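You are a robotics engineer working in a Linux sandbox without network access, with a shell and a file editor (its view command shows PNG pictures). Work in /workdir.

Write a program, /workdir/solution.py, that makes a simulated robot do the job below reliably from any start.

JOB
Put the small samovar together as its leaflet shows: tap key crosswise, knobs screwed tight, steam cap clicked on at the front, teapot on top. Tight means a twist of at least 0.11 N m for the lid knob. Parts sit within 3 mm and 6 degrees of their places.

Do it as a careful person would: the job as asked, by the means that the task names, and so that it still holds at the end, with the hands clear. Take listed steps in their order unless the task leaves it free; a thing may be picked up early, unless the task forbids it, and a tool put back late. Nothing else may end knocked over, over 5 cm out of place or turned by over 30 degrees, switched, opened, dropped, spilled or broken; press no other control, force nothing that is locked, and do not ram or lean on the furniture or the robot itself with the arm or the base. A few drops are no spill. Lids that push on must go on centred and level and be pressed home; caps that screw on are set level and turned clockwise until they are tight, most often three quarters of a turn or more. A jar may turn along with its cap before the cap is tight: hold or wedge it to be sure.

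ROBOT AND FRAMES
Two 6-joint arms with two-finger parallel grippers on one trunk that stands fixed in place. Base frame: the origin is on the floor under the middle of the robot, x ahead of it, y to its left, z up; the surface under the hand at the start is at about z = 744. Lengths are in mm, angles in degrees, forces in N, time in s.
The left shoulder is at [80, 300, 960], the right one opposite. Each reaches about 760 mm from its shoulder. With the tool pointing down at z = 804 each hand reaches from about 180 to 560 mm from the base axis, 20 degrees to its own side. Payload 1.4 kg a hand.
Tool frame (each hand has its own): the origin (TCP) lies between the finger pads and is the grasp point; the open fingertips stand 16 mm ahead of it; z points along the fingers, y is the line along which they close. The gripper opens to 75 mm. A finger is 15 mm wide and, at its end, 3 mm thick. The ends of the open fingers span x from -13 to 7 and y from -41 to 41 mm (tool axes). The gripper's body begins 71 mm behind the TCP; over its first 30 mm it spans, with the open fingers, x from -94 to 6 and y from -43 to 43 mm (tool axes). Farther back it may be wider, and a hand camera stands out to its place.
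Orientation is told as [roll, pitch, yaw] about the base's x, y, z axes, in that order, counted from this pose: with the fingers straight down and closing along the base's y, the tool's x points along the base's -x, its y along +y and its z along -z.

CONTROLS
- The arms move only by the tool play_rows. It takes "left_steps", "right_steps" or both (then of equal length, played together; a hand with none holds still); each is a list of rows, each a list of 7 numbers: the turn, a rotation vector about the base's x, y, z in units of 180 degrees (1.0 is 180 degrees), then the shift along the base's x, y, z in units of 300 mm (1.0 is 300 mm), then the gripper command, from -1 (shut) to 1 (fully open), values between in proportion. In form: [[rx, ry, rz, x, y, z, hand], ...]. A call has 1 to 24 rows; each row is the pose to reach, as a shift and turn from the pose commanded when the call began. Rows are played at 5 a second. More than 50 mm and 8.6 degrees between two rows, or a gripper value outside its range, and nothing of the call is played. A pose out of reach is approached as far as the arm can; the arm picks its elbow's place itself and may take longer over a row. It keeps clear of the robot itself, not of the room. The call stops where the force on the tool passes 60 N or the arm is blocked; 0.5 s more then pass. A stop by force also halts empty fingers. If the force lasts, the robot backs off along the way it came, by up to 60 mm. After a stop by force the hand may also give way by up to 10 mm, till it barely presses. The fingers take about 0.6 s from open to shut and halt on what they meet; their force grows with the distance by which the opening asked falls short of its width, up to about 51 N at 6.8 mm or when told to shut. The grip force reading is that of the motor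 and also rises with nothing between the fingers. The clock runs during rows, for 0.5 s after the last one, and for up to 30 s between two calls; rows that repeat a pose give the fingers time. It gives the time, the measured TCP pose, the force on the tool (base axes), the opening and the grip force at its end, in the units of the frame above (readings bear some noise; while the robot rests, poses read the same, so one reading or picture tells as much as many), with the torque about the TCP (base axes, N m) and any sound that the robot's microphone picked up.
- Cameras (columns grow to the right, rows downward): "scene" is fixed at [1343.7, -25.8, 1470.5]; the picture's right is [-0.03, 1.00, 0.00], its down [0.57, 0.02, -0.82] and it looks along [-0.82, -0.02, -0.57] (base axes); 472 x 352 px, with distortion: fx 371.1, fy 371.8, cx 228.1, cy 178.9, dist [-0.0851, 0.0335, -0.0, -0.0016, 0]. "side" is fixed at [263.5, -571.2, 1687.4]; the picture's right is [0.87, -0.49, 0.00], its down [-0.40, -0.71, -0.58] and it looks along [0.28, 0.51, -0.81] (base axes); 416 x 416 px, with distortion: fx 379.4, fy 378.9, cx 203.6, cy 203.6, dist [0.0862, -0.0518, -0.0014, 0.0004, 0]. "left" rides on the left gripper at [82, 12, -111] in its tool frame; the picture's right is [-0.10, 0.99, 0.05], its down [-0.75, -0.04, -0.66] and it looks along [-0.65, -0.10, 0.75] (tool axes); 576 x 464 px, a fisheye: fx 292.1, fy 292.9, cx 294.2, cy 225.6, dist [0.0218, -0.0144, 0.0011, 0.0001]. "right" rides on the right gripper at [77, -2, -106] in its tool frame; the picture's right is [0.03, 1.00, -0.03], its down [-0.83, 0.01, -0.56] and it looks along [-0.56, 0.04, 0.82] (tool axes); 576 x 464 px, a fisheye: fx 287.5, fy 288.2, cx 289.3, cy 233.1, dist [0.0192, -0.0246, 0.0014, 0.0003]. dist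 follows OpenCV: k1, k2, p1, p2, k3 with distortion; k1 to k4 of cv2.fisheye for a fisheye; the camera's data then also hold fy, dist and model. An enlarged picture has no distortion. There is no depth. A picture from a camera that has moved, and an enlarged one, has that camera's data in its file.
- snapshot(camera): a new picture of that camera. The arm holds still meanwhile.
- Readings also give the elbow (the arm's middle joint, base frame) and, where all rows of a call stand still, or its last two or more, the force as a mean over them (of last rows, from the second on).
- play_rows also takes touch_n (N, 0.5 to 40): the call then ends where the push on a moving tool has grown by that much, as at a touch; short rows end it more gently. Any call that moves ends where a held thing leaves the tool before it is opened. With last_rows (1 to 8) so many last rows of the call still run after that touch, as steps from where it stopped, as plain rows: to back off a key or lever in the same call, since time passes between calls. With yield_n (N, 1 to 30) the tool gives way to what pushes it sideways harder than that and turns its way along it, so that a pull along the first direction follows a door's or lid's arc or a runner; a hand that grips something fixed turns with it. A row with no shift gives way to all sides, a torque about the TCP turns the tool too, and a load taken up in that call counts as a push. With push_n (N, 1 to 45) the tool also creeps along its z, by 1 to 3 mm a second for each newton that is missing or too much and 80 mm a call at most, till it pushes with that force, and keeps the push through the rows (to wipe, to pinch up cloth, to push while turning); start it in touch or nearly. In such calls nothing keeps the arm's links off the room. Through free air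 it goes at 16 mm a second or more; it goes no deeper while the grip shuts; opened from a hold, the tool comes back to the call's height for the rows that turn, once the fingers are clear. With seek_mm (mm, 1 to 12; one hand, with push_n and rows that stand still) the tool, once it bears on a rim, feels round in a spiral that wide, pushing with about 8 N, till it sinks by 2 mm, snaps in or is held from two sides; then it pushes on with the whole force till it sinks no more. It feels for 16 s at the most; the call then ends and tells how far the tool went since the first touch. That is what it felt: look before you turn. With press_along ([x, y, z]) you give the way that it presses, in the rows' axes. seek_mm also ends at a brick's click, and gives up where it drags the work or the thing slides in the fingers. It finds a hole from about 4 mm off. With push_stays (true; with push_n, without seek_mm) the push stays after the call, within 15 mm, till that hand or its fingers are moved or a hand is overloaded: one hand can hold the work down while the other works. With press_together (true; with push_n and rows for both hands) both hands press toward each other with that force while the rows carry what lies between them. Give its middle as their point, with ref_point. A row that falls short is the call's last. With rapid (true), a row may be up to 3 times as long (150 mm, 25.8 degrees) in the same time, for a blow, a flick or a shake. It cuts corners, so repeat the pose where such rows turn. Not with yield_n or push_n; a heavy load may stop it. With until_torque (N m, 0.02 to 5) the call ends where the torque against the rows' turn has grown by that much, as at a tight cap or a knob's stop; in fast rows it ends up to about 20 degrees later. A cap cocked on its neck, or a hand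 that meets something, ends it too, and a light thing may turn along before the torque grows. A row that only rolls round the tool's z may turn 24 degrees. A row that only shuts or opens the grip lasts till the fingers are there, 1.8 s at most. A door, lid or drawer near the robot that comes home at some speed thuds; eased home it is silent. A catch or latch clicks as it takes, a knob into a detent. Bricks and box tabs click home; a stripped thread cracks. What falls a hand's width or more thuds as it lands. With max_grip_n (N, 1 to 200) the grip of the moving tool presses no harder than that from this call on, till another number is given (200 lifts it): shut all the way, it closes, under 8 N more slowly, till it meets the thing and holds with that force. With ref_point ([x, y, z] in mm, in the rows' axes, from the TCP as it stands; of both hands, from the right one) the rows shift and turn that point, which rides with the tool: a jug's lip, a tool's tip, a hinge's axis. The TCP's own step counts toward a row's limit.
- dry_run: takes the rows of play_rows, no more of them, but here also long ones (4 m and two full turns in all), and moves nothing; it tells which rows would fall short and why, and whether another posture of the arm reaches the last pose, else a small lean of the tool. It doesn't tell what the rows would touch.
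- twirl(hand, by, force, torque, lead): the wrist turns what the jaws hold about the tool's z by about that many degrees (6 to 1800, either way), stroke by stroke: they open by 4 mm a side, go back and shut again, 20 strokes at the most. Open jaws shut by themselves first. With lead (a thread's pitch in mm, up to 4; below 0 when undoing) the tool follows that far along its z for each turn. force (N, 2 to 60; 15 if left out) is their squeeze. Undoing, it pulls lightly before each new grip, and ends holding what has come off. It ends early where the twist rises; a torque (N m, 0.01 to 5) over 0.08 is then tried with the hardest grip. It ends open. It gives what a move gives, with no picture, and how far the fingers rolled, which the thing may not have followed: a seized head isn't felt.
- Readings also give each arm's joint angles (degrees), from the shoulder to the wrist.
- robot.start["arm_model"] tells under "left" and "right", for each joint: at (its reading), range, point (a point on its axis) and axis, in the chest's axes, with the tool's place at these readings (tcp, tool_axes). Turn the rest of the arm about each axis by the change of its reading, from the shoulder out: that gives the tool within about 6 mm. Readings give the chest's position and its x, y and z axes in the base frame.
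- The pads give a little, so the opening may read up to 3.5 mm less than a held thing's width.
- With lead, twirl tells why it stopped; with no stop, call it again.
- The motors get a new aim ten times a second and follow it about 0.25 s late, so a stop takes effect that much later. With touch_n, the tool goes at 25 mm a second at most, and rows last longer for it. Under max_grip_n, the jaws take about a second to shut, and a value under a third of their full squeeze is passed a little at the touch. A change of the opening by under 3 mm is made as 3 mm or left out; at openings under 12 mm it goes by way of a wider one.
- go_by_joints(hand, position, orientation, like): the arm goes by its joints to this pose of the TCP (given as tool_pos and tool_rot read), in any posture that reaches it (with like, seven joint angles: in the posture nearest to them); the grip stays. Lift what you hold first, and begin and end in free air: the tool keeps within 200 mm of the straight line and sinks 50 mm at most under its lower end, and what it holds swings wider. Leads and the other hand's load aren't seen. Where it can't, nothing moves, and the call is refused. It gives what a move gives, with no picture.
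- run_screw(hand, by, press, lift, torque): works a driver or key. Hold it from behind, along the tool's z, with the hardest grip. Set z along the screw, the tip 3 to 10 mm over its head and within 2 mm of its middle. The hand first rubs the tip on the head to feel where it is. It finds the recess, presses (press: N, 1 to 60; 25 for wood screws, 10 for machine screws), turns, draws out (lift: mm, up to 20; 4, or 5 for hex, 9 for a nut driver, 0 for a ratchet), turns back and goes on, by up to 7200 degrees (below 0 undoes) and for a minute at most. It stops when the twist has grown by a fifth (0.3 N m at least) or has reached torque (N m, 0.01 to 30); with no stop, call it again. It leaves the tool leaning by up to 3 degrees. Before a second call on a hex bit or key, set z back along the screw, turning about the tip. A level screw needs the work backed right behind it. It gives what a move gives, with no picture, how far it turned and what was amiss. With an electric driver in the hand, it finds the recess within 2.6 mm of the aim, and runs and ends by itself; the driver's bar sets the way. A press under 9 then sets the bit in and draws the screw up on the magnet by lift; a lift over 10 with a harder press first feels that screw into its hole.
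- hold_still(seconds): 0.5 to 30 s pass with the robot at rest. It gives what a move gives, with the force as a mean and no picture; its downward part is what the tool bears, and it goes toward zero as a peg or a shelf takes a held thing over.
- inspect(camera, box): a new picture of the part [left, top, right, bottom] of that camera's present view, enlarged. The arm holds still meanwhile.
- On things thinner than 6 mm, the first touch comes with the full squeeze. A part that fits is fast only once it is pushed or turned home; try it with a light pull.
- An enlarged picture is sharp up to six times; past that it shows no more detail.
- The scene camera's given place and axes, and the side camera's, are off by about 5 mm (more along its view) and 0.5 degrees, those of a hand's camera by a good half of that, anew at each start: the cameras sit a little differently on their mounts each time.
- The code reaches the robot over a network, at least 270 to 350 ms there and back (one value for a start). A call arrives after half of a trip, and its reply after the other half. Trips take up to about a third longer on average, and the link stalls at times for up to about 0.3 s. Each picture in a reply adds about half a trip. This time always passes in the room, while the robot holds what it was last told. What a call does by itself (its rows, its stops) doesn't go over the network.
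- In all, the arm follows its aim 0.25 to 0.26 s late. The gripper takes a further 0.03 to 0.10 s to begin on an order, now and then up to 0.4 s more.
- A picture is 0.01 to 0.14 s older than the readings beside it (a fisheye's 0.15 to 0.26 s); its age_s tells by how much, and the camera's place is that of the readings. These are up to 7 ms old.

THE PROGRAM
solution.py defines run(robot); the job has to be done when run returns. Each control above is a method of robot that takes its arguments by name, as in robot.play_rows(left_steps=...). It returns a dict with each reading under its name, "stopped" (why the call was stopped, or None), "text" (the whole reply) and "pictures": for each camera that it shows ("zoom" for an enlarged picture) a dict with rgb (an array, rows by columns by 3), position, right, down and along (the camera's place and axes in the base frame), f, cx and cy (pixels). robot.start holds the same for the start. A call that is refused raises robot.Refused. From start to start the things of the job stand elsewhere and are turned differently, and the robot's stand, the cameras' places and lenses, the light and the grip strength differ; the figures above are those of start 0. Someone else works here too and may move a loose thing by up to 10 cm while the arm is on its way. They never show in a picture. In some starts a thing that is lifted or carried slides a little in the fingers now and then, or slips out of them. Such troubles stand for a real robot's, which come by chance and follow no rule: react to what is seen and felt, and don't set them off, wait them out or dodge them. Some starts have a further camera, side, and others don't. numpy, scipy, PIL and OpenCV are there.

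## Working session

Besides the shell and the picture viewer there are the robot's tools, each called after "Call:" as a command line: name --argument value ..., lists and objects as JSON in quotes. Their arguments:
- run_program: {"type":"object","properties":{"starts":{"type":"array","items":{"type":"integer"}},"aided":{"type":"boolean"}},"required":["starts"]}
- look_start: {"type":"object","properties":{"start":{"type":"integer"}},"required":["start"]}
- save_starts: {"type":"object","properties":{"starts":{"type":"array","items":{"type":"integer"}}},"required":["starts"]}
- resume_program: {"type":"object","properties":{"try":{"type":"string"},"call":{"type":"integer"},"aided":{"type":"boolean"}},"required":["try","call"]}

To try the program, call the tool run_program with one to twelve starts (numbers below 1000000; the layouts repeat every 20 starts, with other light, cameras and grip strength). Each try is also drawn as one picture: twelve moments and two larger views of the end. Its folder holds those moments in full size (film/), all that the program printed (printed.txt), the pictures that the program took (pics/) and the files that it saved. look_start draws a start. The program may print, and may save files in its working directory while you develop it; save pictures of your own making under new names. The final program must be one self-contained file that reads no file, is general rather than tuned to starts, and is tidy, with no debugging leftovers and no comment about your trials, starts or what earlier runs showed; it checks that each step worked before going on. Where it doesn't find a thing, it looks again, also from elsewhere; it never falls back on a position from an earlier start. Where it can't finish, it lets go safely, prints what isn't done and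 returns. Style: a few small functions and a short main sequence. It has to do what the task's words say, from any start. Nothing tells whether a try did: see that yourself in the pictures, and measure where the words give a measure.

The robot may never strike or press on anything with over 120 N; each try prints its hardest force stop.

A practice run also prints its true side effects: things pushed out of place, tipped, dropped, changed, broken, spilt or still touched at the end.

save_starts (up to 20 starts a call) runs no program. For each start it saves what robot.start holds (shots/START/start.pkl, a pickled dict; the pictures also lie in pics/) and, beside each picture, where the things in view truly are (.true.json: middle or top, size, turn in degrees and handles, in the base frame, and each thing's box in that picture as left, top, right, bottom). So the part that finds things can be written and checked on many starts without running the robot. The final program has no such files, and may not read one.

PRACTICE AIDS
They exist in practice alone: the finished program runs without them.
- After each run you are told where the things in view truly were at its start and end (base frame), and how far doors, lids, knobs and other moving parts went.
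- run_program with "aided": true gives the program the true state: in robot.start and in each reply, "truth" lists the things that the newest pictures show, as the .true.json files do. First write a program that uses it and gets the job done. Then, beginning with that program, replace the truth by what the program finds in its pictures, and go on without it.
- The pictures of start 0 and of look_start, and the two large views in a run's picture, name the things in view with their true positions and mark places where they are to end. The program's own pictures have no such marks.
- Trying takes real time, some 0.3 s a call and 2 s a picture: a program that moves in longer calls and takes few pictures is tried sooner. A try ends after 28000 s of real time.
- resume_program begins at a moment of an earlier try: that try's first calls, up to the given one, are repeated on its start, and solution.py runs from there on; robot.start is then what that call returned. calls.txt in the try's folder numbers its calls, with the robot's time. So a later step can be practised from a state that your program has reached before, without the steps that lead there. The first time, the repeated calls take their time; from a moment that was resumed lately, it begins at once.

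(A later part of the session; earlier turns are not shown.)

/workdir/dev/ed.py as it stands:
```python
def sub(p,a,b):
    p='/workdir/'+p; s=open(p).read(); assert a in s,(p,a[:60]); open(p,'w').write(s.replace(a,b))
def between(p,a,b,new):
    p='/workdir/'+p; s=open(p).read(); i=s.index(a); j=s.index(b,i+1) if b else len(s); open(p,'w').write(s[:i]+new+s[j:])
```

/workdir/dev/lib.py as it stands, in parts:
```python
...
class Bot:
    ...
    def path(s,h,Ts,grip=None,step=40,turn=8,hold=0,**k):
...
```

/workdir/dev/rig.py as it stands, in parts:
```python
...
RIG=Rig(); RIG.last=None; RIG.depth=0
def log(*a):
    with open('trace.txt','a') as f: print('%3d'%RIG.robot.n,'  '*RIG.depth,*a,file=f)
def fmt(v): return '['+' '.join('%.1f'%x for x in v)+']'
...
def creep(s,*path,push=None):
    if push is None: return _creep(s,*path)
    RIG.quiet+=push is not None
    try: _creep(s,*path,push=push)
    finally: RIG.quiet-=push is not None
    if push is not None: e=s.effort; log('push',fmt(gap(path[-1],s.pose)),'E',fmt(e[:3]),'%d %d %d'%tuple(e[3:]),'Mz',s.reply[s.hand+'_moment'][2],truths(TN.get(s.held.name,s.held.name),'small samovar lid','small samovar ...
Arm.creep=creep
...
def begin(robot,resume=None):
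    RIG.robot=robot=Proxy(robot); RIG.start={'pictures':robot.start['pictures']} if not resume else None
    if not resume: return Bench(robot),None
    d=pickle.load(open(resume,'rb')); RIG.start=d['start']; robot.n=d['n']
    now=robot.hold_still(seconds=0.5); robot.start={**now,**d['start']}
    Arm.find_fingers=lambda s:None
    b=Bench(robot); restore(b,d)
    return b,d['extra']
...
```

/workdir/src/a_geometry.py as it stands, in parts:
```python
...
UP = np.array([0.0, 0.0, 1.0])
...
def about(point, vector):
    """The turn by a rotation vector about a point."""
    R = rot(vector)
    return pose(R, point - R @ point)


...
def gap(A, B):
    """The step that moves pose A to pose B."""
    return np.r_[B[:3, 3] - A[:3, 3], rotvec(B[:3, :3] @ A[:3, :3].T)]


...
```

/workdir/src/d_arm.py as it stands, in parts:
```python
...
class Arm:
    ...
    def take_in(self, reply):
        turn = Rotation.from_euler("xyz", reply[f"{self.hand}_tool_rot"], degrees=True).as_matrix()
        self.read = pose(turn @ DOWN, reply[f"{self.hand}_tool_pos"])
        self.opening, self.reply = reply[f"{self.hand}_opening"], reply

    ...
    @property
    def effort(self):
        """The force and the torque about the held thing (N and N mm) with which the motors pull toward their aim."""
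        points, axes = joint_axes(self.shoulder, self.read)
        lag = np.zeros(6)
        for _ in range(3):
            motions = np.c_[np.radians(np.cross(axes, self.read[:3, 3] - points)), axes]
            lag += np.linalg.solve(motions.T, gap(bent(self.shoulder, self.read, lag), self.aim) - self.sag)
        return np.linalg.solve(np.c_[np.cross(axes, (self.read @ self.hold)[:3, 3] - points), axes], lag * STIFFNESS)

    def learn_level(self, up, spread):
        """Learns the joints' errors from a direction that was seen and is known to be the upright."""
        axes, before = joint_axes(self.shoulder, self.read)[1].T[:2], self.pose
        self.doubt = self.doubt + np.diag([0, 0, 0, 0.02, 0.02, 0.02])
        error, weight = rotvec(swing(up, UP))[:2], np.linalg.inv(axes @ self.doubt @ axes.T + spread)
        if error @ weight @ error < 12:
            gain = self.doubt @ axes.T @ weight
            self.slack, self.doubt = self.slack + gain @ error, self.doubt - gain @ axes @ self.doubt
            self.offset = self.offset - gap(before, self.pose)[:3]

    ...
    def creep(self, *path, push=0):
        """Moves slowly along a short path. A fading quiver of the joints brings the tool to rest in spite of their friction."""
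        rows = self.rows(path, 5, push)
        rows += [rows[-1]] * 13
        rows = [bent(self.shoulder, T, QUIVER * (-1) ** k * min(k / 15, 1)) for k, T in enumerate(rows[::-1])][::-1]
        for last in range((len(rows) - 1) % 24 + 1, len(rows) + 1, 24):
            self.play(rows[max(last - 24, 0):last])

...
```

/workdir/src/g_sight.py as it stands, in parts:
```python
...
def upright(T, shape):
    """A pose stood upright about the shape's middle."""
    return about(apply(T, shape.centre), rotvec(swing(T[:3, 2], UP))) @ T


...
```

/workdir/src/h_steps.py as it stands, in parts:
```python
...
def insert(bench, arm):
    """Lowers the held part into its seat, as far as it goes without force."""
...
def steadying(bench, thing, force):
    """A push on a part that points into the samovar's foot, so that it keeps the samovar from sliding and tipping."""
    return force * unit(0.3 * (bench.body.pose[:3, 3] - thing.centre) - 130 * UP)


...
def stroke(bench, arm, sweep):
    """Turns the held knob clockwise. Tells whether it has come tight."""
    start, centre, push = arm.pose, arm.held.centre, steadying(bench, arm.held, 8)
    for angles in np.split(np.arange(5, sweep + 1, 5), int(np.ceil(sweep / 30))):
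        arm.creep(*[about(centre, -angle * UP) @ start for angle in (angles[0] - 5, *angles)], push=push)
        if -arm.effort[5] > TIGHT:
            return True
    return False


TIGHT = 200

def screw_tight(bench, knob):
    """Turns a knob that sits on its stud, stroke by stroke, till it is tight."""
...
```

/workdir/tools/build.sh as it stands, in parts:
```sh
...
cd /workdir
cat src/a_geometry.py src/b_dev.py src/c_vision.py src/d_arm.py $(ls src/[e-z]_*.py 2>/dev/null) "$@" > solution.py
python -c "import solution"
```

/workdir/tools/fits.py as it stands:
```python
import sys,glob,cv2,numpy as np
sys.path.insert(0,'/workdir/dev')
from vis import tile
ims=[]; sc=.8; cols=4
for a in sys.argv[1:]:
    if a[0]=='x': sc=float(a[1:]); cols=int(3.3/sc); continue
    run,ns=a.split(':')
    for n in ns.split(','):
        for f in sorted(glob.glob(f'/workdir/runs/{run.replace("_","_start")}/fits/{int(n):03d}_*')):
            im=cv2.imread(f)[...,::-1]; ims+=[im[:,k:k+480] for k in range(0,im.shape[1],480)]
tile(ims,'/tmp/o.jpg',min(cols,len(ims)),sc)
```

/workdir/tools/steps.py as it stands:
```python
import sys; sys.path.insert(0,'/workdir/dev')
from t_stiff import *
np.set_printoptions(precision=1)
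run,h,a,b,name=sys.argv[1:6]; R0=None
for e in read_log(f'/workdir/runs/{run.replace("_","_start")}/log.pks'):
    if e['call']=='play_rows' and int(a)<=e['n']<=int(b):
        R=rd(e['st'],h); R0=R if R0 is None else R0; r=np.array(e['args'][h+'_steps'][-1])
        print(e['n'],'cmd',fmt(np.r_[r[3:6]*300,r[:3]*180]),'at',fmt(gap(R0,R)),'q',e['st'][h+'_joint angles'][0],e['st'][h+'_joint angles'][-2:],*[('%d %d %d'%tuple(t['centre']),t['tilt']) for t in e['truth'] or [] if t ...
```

```bash
cd /workdir; for s in 14 3; do grep  "push\|lower\|plan\|===" runs/021_start$s/trace.txt | cut -c1-165 | tail -n +12; echo; done; tail -n 4 runs/021_start8/trace.txt | cut -c1-150; grep "find" runs/021_start8/trace.txt | grep knob
```

```text
133  lower l x4 left [-0.4 -0.5 0.4 0.2 0.3 -0.3] sag [-0.4 0.3 0.4] -0.4
133  === checkpoint lid knob 1 held
146  push [-2.9 -1.2 -2.9 -0.0 0.7 -0.3] E [0.2 -0.2 -7.4] -68 -32 -39 Mz 0.0 426 -37 915 y-84 t0 | 421 -90 897 y-96 t0 | 390 -85 835 y-98 t0
147  push [-3.5 -0.2 -2.9 0.0 0.8 -0.3] E [1.6 -1.9 -6.8] 422 389 -8 Mz 0.03 425 -37 915 y-113 t0 | 421 -90 897 y-95 t0 | 390 -85 835 y-98 t0
148  push [-3.5 -0.2 -3.3 0.2 0.6 -0.4] E [2.8 -1.9 -6.1] 583 674 -265 Mz -0.02 425 -37 915 y-142 t0 | 423 -90 897 y-92 t0 | 390 -85 835 y-98 t0
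151  === checkpoint lid knob 1
151  plan lid knob 2 right lean 35.0 w 22.6 cost 0.1 
159  plan lid knob 2 right lean 35.0 w 22.6 cost 0.1 
185  lower r x4 left [-1.2 -0.4 0.1 -0.2 0.9 -0.2] sag [-0.7 -0.4 0.3] -0.1
185  === checkpoint lid knob 2 held
199  push [-1.9 -0.1 -1.8 0.0 0.1 0.1] E [4.7 1.8 -5.3] -473 1265 307 Mz 0.01 423 -142 915 y-98 t0 | 422 -89 897 y-90 t0 | 390 -85 835 y-98 t0
200  push [-3.6 -0.5 -2.1 0.0 0.8 0.2] E [1.8 1.7 -7.1] -205 321 -32 Mz -0.01 421 -142 915 y-127 t0 | 423 -89 897 y-92 t0 | 390 -85 835 y-98 t0
201  push [-3.0 0.1 -2.4 0.1 0.7 0.1] E [1.8 1.5 -6.7] -161 421 -35 Mz -0.06 422 -142 915 y-157 t0 | 424 -89 897 y-92 t0 | 391 -85 835 y-97 t0
202  push [-3.1 1.0 -2.7 0.2 0.8 0.2] E [1.9 1.4 -6.4] -114 442 -97 Mz 0.01 422 -141 915 y175 t0 | 425 -88 897 y-93 t0 | 392 -84 835 y-97 t0
211  push [-1.3 0.4 -1.9 0.1 0.2 0.2] E [2.5 1.1 -6.0] -227 656 157 Mz 0.03 424 -141 915 y146 t0 | 425 -88 897 y-91 t0 | 392 -84 835 y-97 t0
212  push [-2.6 -0.7 -2.2 -0.1 0.6 0.1] E [1.2 1.3 -7.0] -100 215 -8 Mz 0.02 423 -142 915 y116 t0 | 425 -89 897 y-92 t0 | 393 -84 835 y-97 t0
213  push [-2.1 1.1 -2.2 0.0 0.7 0.5] E [-0.9 -0.2 -7.8] 297 -393 29 Mz 0.05 424 -141 915 y86 t0 | 426 -88 897 y-92 t0 | 393 -84 835 y-97 t0
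214  push [-2.5 2.1 -2.5 0.2 0.7 0.5] E [0.7 0.1 -7.0] 171 87 0 Mz 0.02 423 -141 915 y57 t0 | 426 -88 897 y-93 t0 | 393 -84 835 y-97 t0
222  push [-1.0 0.4 -1.9 0.0 0.2 0.3] E [0.8 0.8 -6.7] -39 182 14 Mz -0.03 425 -141 914 y27 t0 | 427 -88 897 y-93 t0 | 393 -84 835 y-96 t0
223  push [-2.6 0.5 -2.2 -0.1 0.5 0.4] E [1.7 0.7 -6.7] -3 392 33 Mz 0.0 424 -141 914 y-4 t0 | 427 -88 897 y-93 t0 | 394 -84 835 y-96 t0
224  push [-2.2 0.8 -2.3 -0.0 0.6 0.5] E [0.1 0.4 -7.2] 140 -67 -7 Mz 0.03 425 -141 914 y-34 t0 | 427 -88 897 y-93 t0 | 394 -84 835 y-96 t0
225  push [-3.2 2.0 -2.7 0.2 0.8 0.8] E [2.3 1.5 -6.1] -160 624 -243 Mz -0.03 424 -141 914 y-64 t0 | 427 -88 897 y-94 t0 | 394 -84 835 y-96 t0
228  === checkpoint lid knob 2
228  plan steam cap right lean 10.0 w 18.7 cost 0.8 
252  lower r x4 left [0.5 -0.1 1.4 -0.4 0.4 -0.1] sag [0.0 0.0 0.0] -1.4
252  === checkpoint steam cap held

121  === checkpoint lid knob 1 held
134  push [-0.1 -2.1 -1.8 -0.2 0.2 -0.2] E [-1.4 0.6 -7.8] -251 -294 -114 Mz 0.04 495 159 917 y116 t0 | 492 106 899 y-94 t0 | 460 107 837 y-90 t0
135  push [0.2 -1.0 -1.6 -0.1 -0.1 -0.1] E [1.3 -0.7 -6.5] 96 584 -74 Mz 0.01 495 159 917 y86 t0 | 491 106 899 y-95 t0 | 460 107 837 y-90 t0
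136  push [0.4 -0.5 -1.9 0.2 0.0 0.0] E [-0.8 0.0 -7.4] -155 -74 -37 Mz 0.02 495 159 917 y56 t0 | 492 106 899 y-94 t0 | 460 107 837 y-90 t0
137  push [0.0 -0.1 -2.0 0.2 -0.1 -0.1] E [4.6 -0.4 -5.5] 186 1363 -652 Mz -0.05 494 159 917 y26 t0 | 491 106 899 y-93 t0 | 460 107 837 y-90 t0
140  === checkpoint lid knob 1
140  plan lid knob 2 left lean 60.0 w 22.6 cost 1.3 
164  lower l x3 left [-1.9 0.8 -5.3 0.3 0.8 -0.0] sag [-0.0 -0.5 1.1] 5.3
177  lower l x3 left [-3.0 1.7 -6.2 0.5 0.9 0.2] sag [-0.0 -0.5 1.1] 6.2
192  lower l x4 left [-1.3 -0.5 0.6 0.0 0.6 -0.1] sag [-0.7 -0.4 1.2] -0.6
192  === checkpoint lid knob 2 held
211  push [-1.8 1.2 -2.1 -0.0 0.4 0.4] E [-0.0 0.4 -7.5] 20 -2 -38 Mz 0.02 494 54 917 y120 t0 | 494 107 899 y-89 t0 | 460 107 837 y-90 t0
212  push [-1.6 2.9 -1.8 0.3 0.2 0.6] E [1.6 2.1 -6.6] -391 580 -244 Mz -0.05 495 54 917 y91 t0 | 493 107 899 y-88 t0 | 460 107 837 y-90 t0
215  === checkpoint lid knob 2
215  plan steam cap left lean 20.0 w 18.7 cost 1.0 
244  lower l x4 left [-0.2 0.3 1.0 0.1 0.4 0.0] sag [-0.9 -0.6 1.6] -1.0
244  === checkpoint steam cap held

177  === checkpoint lid knob 1
177  plan lid knob 2 right lean 50.0 w 22.6 cost 0.4 
178  play r 14 [-118.2 329.4 -125.1 8.8 -20.0 86.0]  g37 -> open 36.5 F [-5.5 -8.9 1.4] Mz -0.04
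179  see r lid knob 2 0.11/555 off [-9.0 -9.5 -9.4] slack [-0.2 -1.5 0.9 -1.7] err[7.2 98.5 -0.7] yaw0 tilt0/90
 17  find lid knob 1 0.50 err[5.1 -12.5 -6.7] yaw0 tilt0/0
 17  find lid knob 2 0.52 err[1.2 12.5 -6.7] yaw0 tilt0/0
```

```bash
cd /workdir && awk '$1>=150 && $1<=192' runs/021_start3/trace.txt | grep -v play | cut -c1-135; python tools/steps.py 021_3 left 160 164 'lid knob' | cut -d' ' -f1,9-14,19-; python tools/steps.py 021_3 left 160 164 'small samovar lid' | cut -d' ' -f1,19-;  python tools/fits.py 021_3:158,160 x1.05
```

```text
151  held lid knob 2 0.53/500 hold [4.1 0.2 12.7] axis [-86.6 1.0 -50.0] to goal [-308.9 -259.4 -109.0 -30.0 85.6 0.0]
153  held lid knob 2 0.60/545 hold [4.1 0.0 12.7] axis [-86.4 0.2 -50.3] to goal [0.5 0.3 43.2 -0.1 -0.6 0.0]
155  see l lid 0.48/682 off [-11.8 -5.8 3.3] slack [-0.1 -0.6 -2.2 -1.7] err[-3.8 -0.9 6.1] yaw1 tilt0/0
156  settle l x1 left [-0.3 -0.4 1.2 -0.2 0.0 -0.0] sag [0.0 0.0 0.0] 
157  held lid knob 2 0.55/544 hold [4.0 -0.0 12.9] axis [-86.4 -0.1 -50.3] to goal [-0.5 0.2 15.7 0.1 -0.2 0.0]
159  see l lid 0.47/690 off [-11.2 -4.4 3.4] slack [-0.1 -0.5 -2.2 -1.6] err[-3.8 -0.9 6.1] yaw1 tilt0/0
161  settle l x2 left [0.3 0.3 0.8 -0.1 -0.2 0.3] sag [-0.0 -0.5 1.1] 
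164  lower l x3 left [-1.9 0.8 -5.3 0.3 0.8 -0.0] sag [-0.0 -0.5 1.1] 5.3
167  held lid knob 2 0.59/545 hold [4.1 0.0 12.8] axis [-86.5 0.2 -50.2] to goal [-0.7 -0.3 36.3 -0.1 0.1 0.0]
169  see l lid 0.48/680 off [-12.3 -5.2 3.2] slack [-0.1 -0.4 -2.2 -1.6] err[-4.8 -0.9 6.1] yaw0 tilt0/0
170  settle l x1 left [0.2 0.2 0.6 -0.2 -0.2 0.2] sag [-0.0 -0.5 1.1] 
171  held lid knob 2 0.53/545 hold [4.0 -0.0 12.9] axis [-86.5 -0.1 -50.2] to goal [-0.1 -0.4 16.3 0.1 0.0 0.0]
173  see l lid 0.46/689 off [-12.0 -4.7 3.8] slack [-0.1 -0.4 -2.2 -1.6] err[-4.8 -0.9 6.1] yaw0 tilt0/0
174  settle l x1 left [-0.4 -0.1 -0.7 -0.1 0.0 -0.0] sag [-0.0 -0.5 1.1] 
177  lower l x3 left [-3.0 1.7 -6.2 0.5 0.9 0.2] sag [-0.0 -0.5 1.1] 6.2
180  held lid knob 2 0.60/545 hold [4.1 0.0 12.7] axis [-86.5 0.1 -50.1] to goal [-0.3 -0.3 38.0 -0.0 0.2 0.0]
182  see l lid 0.48/690 off [-11.7 -4.9 3.4] slack [-0.1 -0.4 -2.2 -1.6] err[-4.8 -0.9 6.1] yaw0 tilt0/0
183  settle l x1 left [-0.0 -0.5 0.0 -0.1 -0.2 0.1] sag [-0.0 -0.5 1.1] 
184  held lid knob 2 0.56/545 hold [4.0 -0.0 12.8] axis [-86.5 -0.1 -50.2] to goal [-0.4 -0.0 16.9 0.0 0.0 0.0]
186  see l lid 0.46/687 off [-12.4 -5.4 3.8] slack [-0.1 -0.4 -2.2 -1.6] err[-4.8 -0.9 6.1] yaw0 tilt0/0
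188  settle l x2 left [-0.2 -0.3 0.3 0.1 0.0 -0.0] sag [-0.7 -0.4 1.2] 
192  lower l x4 left [-1.3 -0.5 0.6 0.0 0.6 -0.1] sag [-0.7 -0.4 1.2] -0.6
192  === checkpoint lid knob 2 held
160 at [0.0 0.0 0.0 0.0 0.0 3.9] ('490 54 929', 0) ('494 159 917', 0)
161 at [-0.3 -1.1 1.0 0.0 0.2 3.9] ('490 52 930', 1) ('494 159 917', 0)
162 at [0.2 -1.1 -4.1 -0.1 0.0 4.0] ('490 52 925', 0) ('494 159 917', 0)
163 at [1.1 -1.1 -6.0 -0.4 -0.4 4.1] ('491 52 923', 0) ('494 159 917', 0)
164 at [1.9 -1.6 -6.2 -0.4 -0.8 3.9] ('492 52 923', 1) ('494 159 917', 0)
160 3.9] ('491 106 899', 0)
161 3.9] ('491 106 899', 0)
162 4.0] ('491 106 899', 0)
163 4.1] ('492 106 899', 0)
164 3.9] ('492 106 899', 0)Traceback (most recent call last):
  File "/workdir/tools/fits.py", line 11, in <module>
    tile(ims,'/tmp/o.jpg',min(cols,len(ims)),sc)
    ~~~~^^^^^^^^^^^^^^^^^^^^^^^^^^^^^^^^^^^^^^^^
  File "/workdir/dev/vis.py", line 19, in tile
    W=max(i.shape[1] for i in ims);H=max(i.shape[0] for i in ims);rows=(len(ims)+cols-1)//cols
ValueError: max() iterable argument is empty
```

View /tmp/o.jpg

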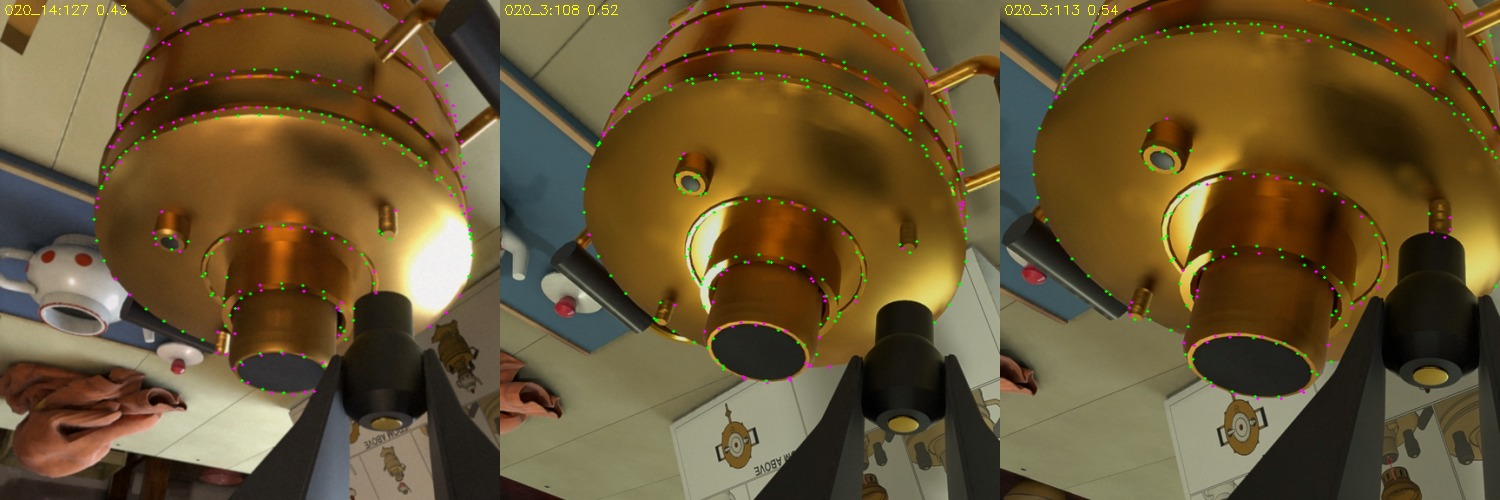

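```bash
cd /workdir && cat > /tmp/e.py <<'E'
import sys,json; sys.path.insert(0,'/workdir/dev')
from ed import *
D='src/d_arm.py'; F='src/f_plan.py'; G='src/g_sight.py'; H='src/h_steps.py'; W='src/e_world.py'; R='dev/rig.py'; M='dev/models.py'
between(D,'    def effort(','    def learn_level','''    def twist(self):
        """The torque (N m) against a clockwise turn about the upright."""
        return self.reply[f"{self.hand}_moment"][2]

''')
sub(H,'-arm.effort[5] > TIGHT','arm.twist > TIGHT'); sub(H,'TIGHT = 200','TIGHT = 0.2')
sub(R,"e=s.effort; log('push',fmt(gap(path[-1],s.pose)),'E',fmt(e[:3]),'%d %d %d'%tuple(e[3:]),","log('push',fmt(gap(path[-1],s.pose)[[0,1,2,5]]),'F',fmt(s.reply[s.hand+'_force']),")
E
python /tmp/e.py; cat > dev/r2.py <<'E'
def stroke(bench, arm, sweep):
    start, centre, push = arm.pose, arm.held.centre, steadying(bench, arm.held, 10)
    a=0
    while a<sweep:
        d=min(10 if RIG.slow else 30,sweep-a)
        arm.creep(*[about(centre, -x * UP) @ start for x in range(a,a+d+1,5)], push=push); a+=d
        if arm.twist>.12: RIG.slow=1
        if RIG.slow:
            arm.take_in(bench.robot.hold_still(seconds=1)); log('   still',arm.twist); RIG.slow+=1; RIG.k+=1
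        if arm.twist > 0.9 or RIG.k>22: return True
    return False
def run(robot):
    b,x=begin(robot,'/workdir/runs/021_start3/cp_140.pkl'); RIG.slow=RIG.k=0
    screw_tight(b,b.knobs[0])
E
tools/build.sh dev/rig.py dev/r2.py
```

```text
(no output)
```

Call:
resume_program --try "021_start3" --call 140 --aided true

```text
start 3: the program crashed; ended at 732 s after 126 calls; force stops 0; side effects: sv knob1 is still touched; picture: runs/022_start3/film.png
truly, at the start (base frame, mm): small samovar middle [460.0, 107.0, 837.0], turned -90.0 degrees; tap key middle [342.0, 247.0, 775.0], turned 42.0 degrees; small samovar lid middle [443.0, 376.0, 762.0], turned 47.0 degrees; samovar crown middle [597.0, -61.0, 765.0], turned -136.0 degrees; spotted teapot middle [470.0, -164.0, 776.0], turned -134.0 degrees; spotted teapot lid middle [567.0, -158.0, 761.0], turned -170.0 degrees; lid knob middle [254.0, 389.0, 758.0], turned -162.0 degrees; lid knob middle [323.0, 341.0, 764.0], turned -162.0 degrees; steam cap middle [387.0, -127.0, 756.0], turned -36.0 degrees; teapot board middle [490.0, -147.0, 743.0], turned -79.0 degrees; orange t-shirt middle [613.0, -417.0, 769.0], its own corners (two of the hem, then the upper outer ends) [[632.0, -494.0, 739.0], [610.0, -424.0, 739.0], [701.0, -351.0, 739.0], [547.0, -485.0, 739.0]], the middle of its top edge [620.0, -330.0, 742.0], 21% lying open; samovar lid board middle [395.0, 349.0, 752.0], turned -81.0 degrees
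truly, at the end (base frame, mm): small samovar middle [437.0, 110.0, 837.0], turned -115.0 degrees; tap key middle [374.0, 139.0, 832.0], turned 65.0 degrees; small samovar lid middle [467.0, 98.0, 899.0], turned -120.0 degrees; samovar crown middle [597.0, -61.0, 765.0], turned -136.0 degrees; spotted teapot middle [470.0, -164.0, 776.0], turned -134.0 degrees; spotted teapot lid middle [567.0, -158.0, 761.0], turned -170.0 degrees; lid knob middle [253.0, 391.0, 758.0], turned 109.0 degrees; lid knob middle [493.0, 144.0, 914.0], turned 119.0 degrees; steam cap middle [387.0, -127.0, 756.0], turned -36.0 degrees; samovar lid board middle [395.0, 349.0, 752.0], turned -81.0 degrees; teapot board middle [490.0, -147.0, 743.0], turned -79.0 degrees; samovar leaflet middle [809.0, -20.0, 870.0], turned -71.0 degrees
Traceback (most recent call last):
  File "solution.py", line 1576, in run
    screw_tight(b,b.knobs[0])
    ~~~~~~~~~~~^^^^^^^^^^^^^^
  File "solution.py", line 1454, in screw_tight
    raise Trouble("it is not to be seen on its stud")
<run_path>.Trouble: it is not to be seen on its stud
```

```bash
cd /workdir; f=runs/022_start3/trace.txt; grep push $f | sed 's/.*Mz \([-0-9.]*\) .*/\1/' | tr '\n' ' '; echo; n=$(grep -n still $f | head -1 | cut -d: -f1); tail -n +$((n-4)) $f | grep -v "settle\|play.*Mz [-0-9.]*$" | sed -z 's/\n *[0-9]* *still/ still/g' | cut -c1-165
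```

```text
-0.03 0.03 0.03 0.06 0.0 0.01 0.08 -0.02 -0.01 0.11 0.08 0.0 0.04 0.01 -0.06 0.02 0.03 -0.03 0.04 -0.05 -0.02 0.07 0.08 0.02 0.05 0.03 0.05 0.03 0.02 0.01 0.06 0.28 0.29 0.25 0.22 
254  push [-1.7 -0.9 -1.7 0.1] F [0.2 0.2 9.3] Mz 0.06 486 158 914 y179 t0 | 491 106 899 y-85 t0 | 459 107 837 y-90 t0
255  push [0.4 -0.3 -2.0 1.5] F [-1.1 0.8 9.0] Mz 0.28 488 158 914 y150 t0 | 490 105 899 y-88 t0 | 458 106 837 y-91 t0 still 0.23
257  push [4.2 -2.1 -2.0 1.7] F [2.4 -1.0 6.9] Mz 0.29 492 156 914 y141 t0 | 485 103 899 y-98 t0 | 454 106 837 y-95 t0 still 0.31
259  push [4.9 -6.7 -2.2 0.9] F [-1.4 0.3 7.6] Mz 0.25 492 149 914 y130 t0 | 476 98 899 y-108 t0 | 446 107 837 y-105 t0 still 0.22
261  push [4.3 -9.9 -2.2 0.3] F [1.0 -2.0 7.2] Mz 0.22 491 144 914 y119 t0 | 465 97 899 y-119 t0 | 437 110 837 y-115 t0 still 0.22
266  see l lid knob 1 0.08/559 off [-1.4 -4.7 2.9] slack [-0.1 -0.7 -2.2 -1.8] err[-3.6 13.7 6.1] yaw0 tilt0/0
```

```bash
cd /workdir && ls && wc -l src/* dev/*.py tools/* && cat tools/build.sh && cat src/a_geometry.py src/b_dev.py
```

```text
dev
pics
runs
shots
solution.py
src
start0
tools
   254 src/a_geometry.py
    12 src/b_dev.py
   287 src/c_vision.py
   210 src/d_arm.py
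   133 src/e_world.py
   185 src/f_plan.py
   168 src/g_sight.py
   206 src/h_steps.py
    67 dev/bundle.py
    16 dev/cal2.py
    30 dev/calib.py
     4 dev/core.py
     4 dev/ed.py
    19 dev/geo.py
   112 dev/lib.py
   104 dev/models.py
    23 dev/proxy.py
    14 dev/r1.py
    14 dev/r2.py
    43 dev/replay.py
   107 dev/rig.py
    34 dev/t_find.py
    37 dev/t_plan.py
    30 dev/t_slack.py
    30 dev/t_stiff.py
    16 dev/t_survey.py
    16 dev/truth.py
    26 dev/vis.py
     5 tools/build.sh
    11 tools/fits.py
    12 tools/mont.py
     8 tools/steps.py
  2237 total
#!/bin/bash
# usage: build.sh [dev tail file]
cd /workdir
cat src/a_geometry.py src/b_dev.py src/c_vision.py src/d_arm.py $(ls src/[e-z]_*.py 2>/dev/null) "$@" > solution.py
python -c "import solution"
"""Puts the small samovar together in the order of its leaflet.

Every part is a simple solid model. Its outline is fitted to enlarged pictures of the hands' cameras, which tells where
the part lies from the fingers, whatever the motors read. Lengths are in mm, angles in degrees, poses are 4 x 4 matrices.
"""
import copy
import heapq
import itertools
from functools import cached_property, lru_cache

import cv2
import numpy as np
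from scipy.spatial import ConvexHull
from scipy.spatial.transform import Rotation

UP = np.array([0.0, 0.0, 1.0])
HANDS = ("left", "right")
norm = np.linalg.norm


class Trouble(Exception):
    """A step has not worked."""


# ---------------------------------------------------------------- poses

def rot(vector):
    return Rotation.from_rotvec(np.radians(vector)).as_matrix()


def rotvec(R):
    return np.degrees(Rotation.from_matrix(R[:3, :3]).as_rotvec())


def pose(R=np.eye(3), at=(0, 0, 0)):
    T = np.eye(4)
    T[:3, :3], T[:3, 3] = R, at
    return T


def shift(x=0.0, y=0.0, z=0.0):
    return pose(at=(x, y, z))


def spin(angle):
    return pose(rot(angle * UP))


def about(point, vector):
    """The turn by a rotation vector about a point."""
    R = rot(vector)
    return pose(R, point - R @ point)


def inv(T):
    return pose(T[:3, :3].T, -T[:3, :3].T @ T[:3, 3])


def apply(T, points):
    return np.asarray(points, float) @ T[:3, :3].T + T[:3, 3]


def unit(v):
    return v / (norm(v, axis=-1, keepdims=True) + 1e-12)


def wrap(angle, period=360):
    return (angle + period / 2) % period - period / 2


def heading(v):
    return np.degrees(np.arctan2(v[1], v[0]))


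def angle_between(a, b):
    return np.degrees(np.arctan2(norm(np.cross(a, b)), np.dot(a, b)))


def swing(a, b):
    """The least rotation that takes direction a to direction b."""
    return rot(unit(np.cross(a, b)) * angle_between(a, b))


def moved(T, step):
    """T shifted by step[:3] and turned about its own origin by step[3:], both in the outer axes."""
    return pose(rot(step[3:]) @ T[:3, :3], T[:3, 3] + step[:3])


def raised(T, height):
    return shift(z=height) @ T


def gap(A, B):
    """The step that moves pose A to pose B."""
    return np.r_[B[:3, 3] - A[:3, 3], rotvec(B[:3, :3] @ A[:3, :3].T)]


# ---------------------------------------------------------------- solids
# A solid has a bounding ball, a signed distance and edges. An edge is a row of: its two ends, the normals of its two
# faces, whether it is convex and whether it is a crease.

class Lathe:
    """A profile of (radius, height), running anticlockwise, turned about an axis.

    A third number in a corner says whether the corner shows as a line; without it, sharp corners do.
    """

    def __init__(self, profile, at=(0, 0, 0), axis=UP, sides=40):
        self.corners, self.sides = profile, sides
        self.profile = np.array([c[:2] for c in profile], float)
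        self.frame = pose(swing(UP, unit(np.array(axis, float))), at)
        self.low, self.high = self.profile[:, 1].min(), self.profile[:, 1].max()
        self.centre = apply(self.frame, (self.low + self.high) / 2 * UP)
        self.radius = np.hypot(self.profile[:, 0].max(), (self.high - self.low) / 2)

    @cached_property
    def edges(self):
        def ring(radius, height, offset=0.0):
            a = (np.arange(self.sides) + offset) * 2 * np.pi / self.sides
            return np.c_[radius * np.cos(a), radius * np.sin(a), np.full(self.sides, height)]

        def add(a, b, n1, n2, convex, crease):
            R = self.frame[:3, :3]
            rows.append(np.c_[apply(self.frame, a), apply(self.frame, b), n1 @ R.T, n2 @ R.T,
                              np.tile([convex, crease], (self.sides, 1))])

        rows, ahead = [], np.roll(self.profile, -1, 0)
        along = unit(ahead - self.profile)
        for i, corner in enumerate(self.corners):
            (r0, z0), (r1, z1) = along[i - 1], along[i]
            if corner[0] > 0:
                crease = corner[2] if len(corner) > 2 else r0 * r1 + z0 * z1 < 0.9
                add(ring(*corner[:2]), ring(*corner[:2], 1), ring(z0, -r0, 0.5), ring(z1, -r1, 0.5),
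                    r0 * z1 - z0 * r1 > -1e-6, crease)
            if z1 > 0.05:
                add(ring(*corner[:2]), ring(*ahead[i]), ring(z1, -r1, -0.5), ring(z1, -r1, 0.5), True, False)
        return np.vstack(rows)

    @cached_property
    def field(self):
        size = np.ceil([4 * (self.high - self.low) + 240, 4 * self.profile[:, 0].max() + 120]).astype(int)
        mask = np.zeros(size, np.uint8)
        cv2.fillPoly(mask, [np.round(64 * (self.profile - [0, self.low - 30])).astype(np.int32)], 1, shift=4)
        return (cv2.distanceTransform(1 - mask, cv2.DIST_L2, 5) - np.maximum(
            cv2.distanceTransform(mask, cv2.DIST_L2, 5) - 1, 0)) / 4

    def distance(self, points):
        q = apply(inv(self.frame), points)
        row, column = 4 * (q[..., 2] - self.low + 30) + 0.5, 4 * np.hypot(q[..., 0], q[..., 1]) + 0.5
        i, k = np.clip(row, 0, self.field.shape[0] - 1), np.minimum(column, self.field.shape[1] - 1)
        return self.field[i.astype(int), k.astype(int)] + np.maximum(abs(row - i), column - k) / 4


class Hull:
    """The convex solid round some points."""

    def __init__(self, points):
        points = np.array(points, float)
        hull = ConvexHull(points)
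        self.planes = np.unique(hull.equations.round(5), axis=0)
        self.centre = (points.min(0) + points.max(0)) / 2
        self.radius = norm(points - self.centre, axis=1).max()
        normal = hull.equations[:, :3]
        self.edges = np.array([
            np.r_[points[np.delete(hull.simplices[i], k)].ravel(), normal[i], normal[j], 1, normal[i] @ normal[j] < 0.9]
            for i, around in enumerate(hull.neighbors) for k, j in enumerate(around)
            if i < j and normal[i] @ normal[j] < 0.9999])

    def distance(self, points):
        return (points @ self.planes[:, :3].T + self.planes[:, 3]).max(-1)


class Placed:
    """A solid at another pose."""

    def __init__(self, solid, T):
        self.solid, self.back, self.centre, self.radius = solid, inv(T), apply(T, solid.centre), solid.radius
        a, b, first, second, flags = np.split(solid.edges, [3, 6, 9, 12], axis=1)
        self.edges = np.c_[apply(T, a), apply(T, b), first @ T[:3, :3].T, second @ T[:3, :3].T, flags]

    def distance(self, points):
        return self.solid.distance(apply(self.back, points))


def box(xs, ys, zs):
    return Hull(list(itertools.product(xs, ys, zs)))


def rod(a, b, radius, end_radius=None, ends=1):
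    """A round bar from a to b; ends tells whether its ends show as lines."""
    length = norm(np.subtract(b, a))
    profile = [(0, 0), (radius, 0, ends), (end_radius or radius, length, ends), (0, length)]
    return Lathe(profile, a, np.subtract(b, a), 24)


def tube(points):
    """A bent bar through points of (x, y, z, radius)."""
    return [rod(a[:3], b[:3], a[3], b[3], 0) for a, b in zip(points, points[1:])]


class Shape:
    """A thing made of solids.

    Its marks are the solids that show how an otherwise round thing is turned. Its bulk only takes up room.
    """

    def __init__(self, *solids, marks=(), bulk=()):
        self.solids, self.plain, self.marked = [*solids, *marks, *bulk], solids, marks
        self.edges = np.vstack([s.edges for s in (*solids, *marks)])
        self.core = Shape(*solids, bulk=bulk) if marks else self
        self.marks = Shape(*marks, bulk=(*solids, *bulk)) if marks else None
        corners = np.vstack([self.edges[:, :3], self.edges[:, 3:6]])
        self.centre = (corners.min(0) + corners.max(0)) / 2
        self.corners = corners[ConvexHull(corners).vertices]
        self.radius = norm(self.corners - self.centre, axis=1).max()

    @cached_property
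    def balls(self):
        """Rows of (x, y, z, radius) that fill the thing."""
        step = self.radius / 4.5
        grid = self.centre + step * np.array(list(itertools.product(range(-5, 6), repeat=3)))
        depth = self.distance(grid)
        return np.c_[grid, 0.6 * step - np.maximum(depth, 0)][depth < 0.55 * step]

    @cached_property
    def skin(self):
        """Some points spread through the thing's material."""
        points = self.centre + self.radius * np.random.default_rng(0).uniform(-1, 1, (20000, 3))
        return points[self.distance(points) < 0][:80]

    def distance(self, points, reach=30.0):
        """The distance of each point from the thing, up to reach."""
        result = np.full(len(points), float(reach))
        for solid in self.solids:
            near = norm(points - solid.centre, axis=1) < solid.radius + reach
            if near.any():
                result[near] = np.minimum(result[near], solid.distance(points[near]))
        return result

    def hides(self, points, eye):
        """Which of the points the thing hides from the eye."""
        hidden = np.zeros(len(points), bool)
        way, length = unit(eye - points), norm(eye - points, axis=1)
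        for solid in self.solids:
            middle = ((solid.centre - points) * way).sum(1)
            half = solid.radius ** 2 - ((solid.centre - points) ** 2).sum(1) + middle ** 2
            half = np.sqrt(np.maximum(half, 0))
            first, last = np.maximum(middle - half, 0), np.minimum(middle + half, length)
            test = np.flatnonzero((last > first) & ~hidden)
            if len(test):
                steps = np.linspace(0, 1, int(np.clip(solid.radius, 12, 48))) ** 1.4
                depth = first[test, None] + (last - first)[test, None] * steps
                hidden[test] = solid.distance(points[test, None] + depth[..., None] * way[test, None]).min(1) < -0.4
        return hidden


import sys; sys.path.insert(0, '/workdir/dev')
import models as M
from functools import lru_cache
PAR = M.params()
SH = {n: M.build(n, PAR[n]) for n in PAR if n != 'fingers'}
@lru_cache(None)
def fingers(opening): return M.build('fingers', PAR['fingers'], opening)
BODY, KEY, LID, KNOB, CAP, CROWN, POT, POT_LID, BOARD = (SH[n] for n in 'body key lid knob cap crown pot potlid board'.split())
RING_BOARD = M.build('board', PAR['board'], 1)
RING = Shape(RING_BOARD.solids[-1])
```

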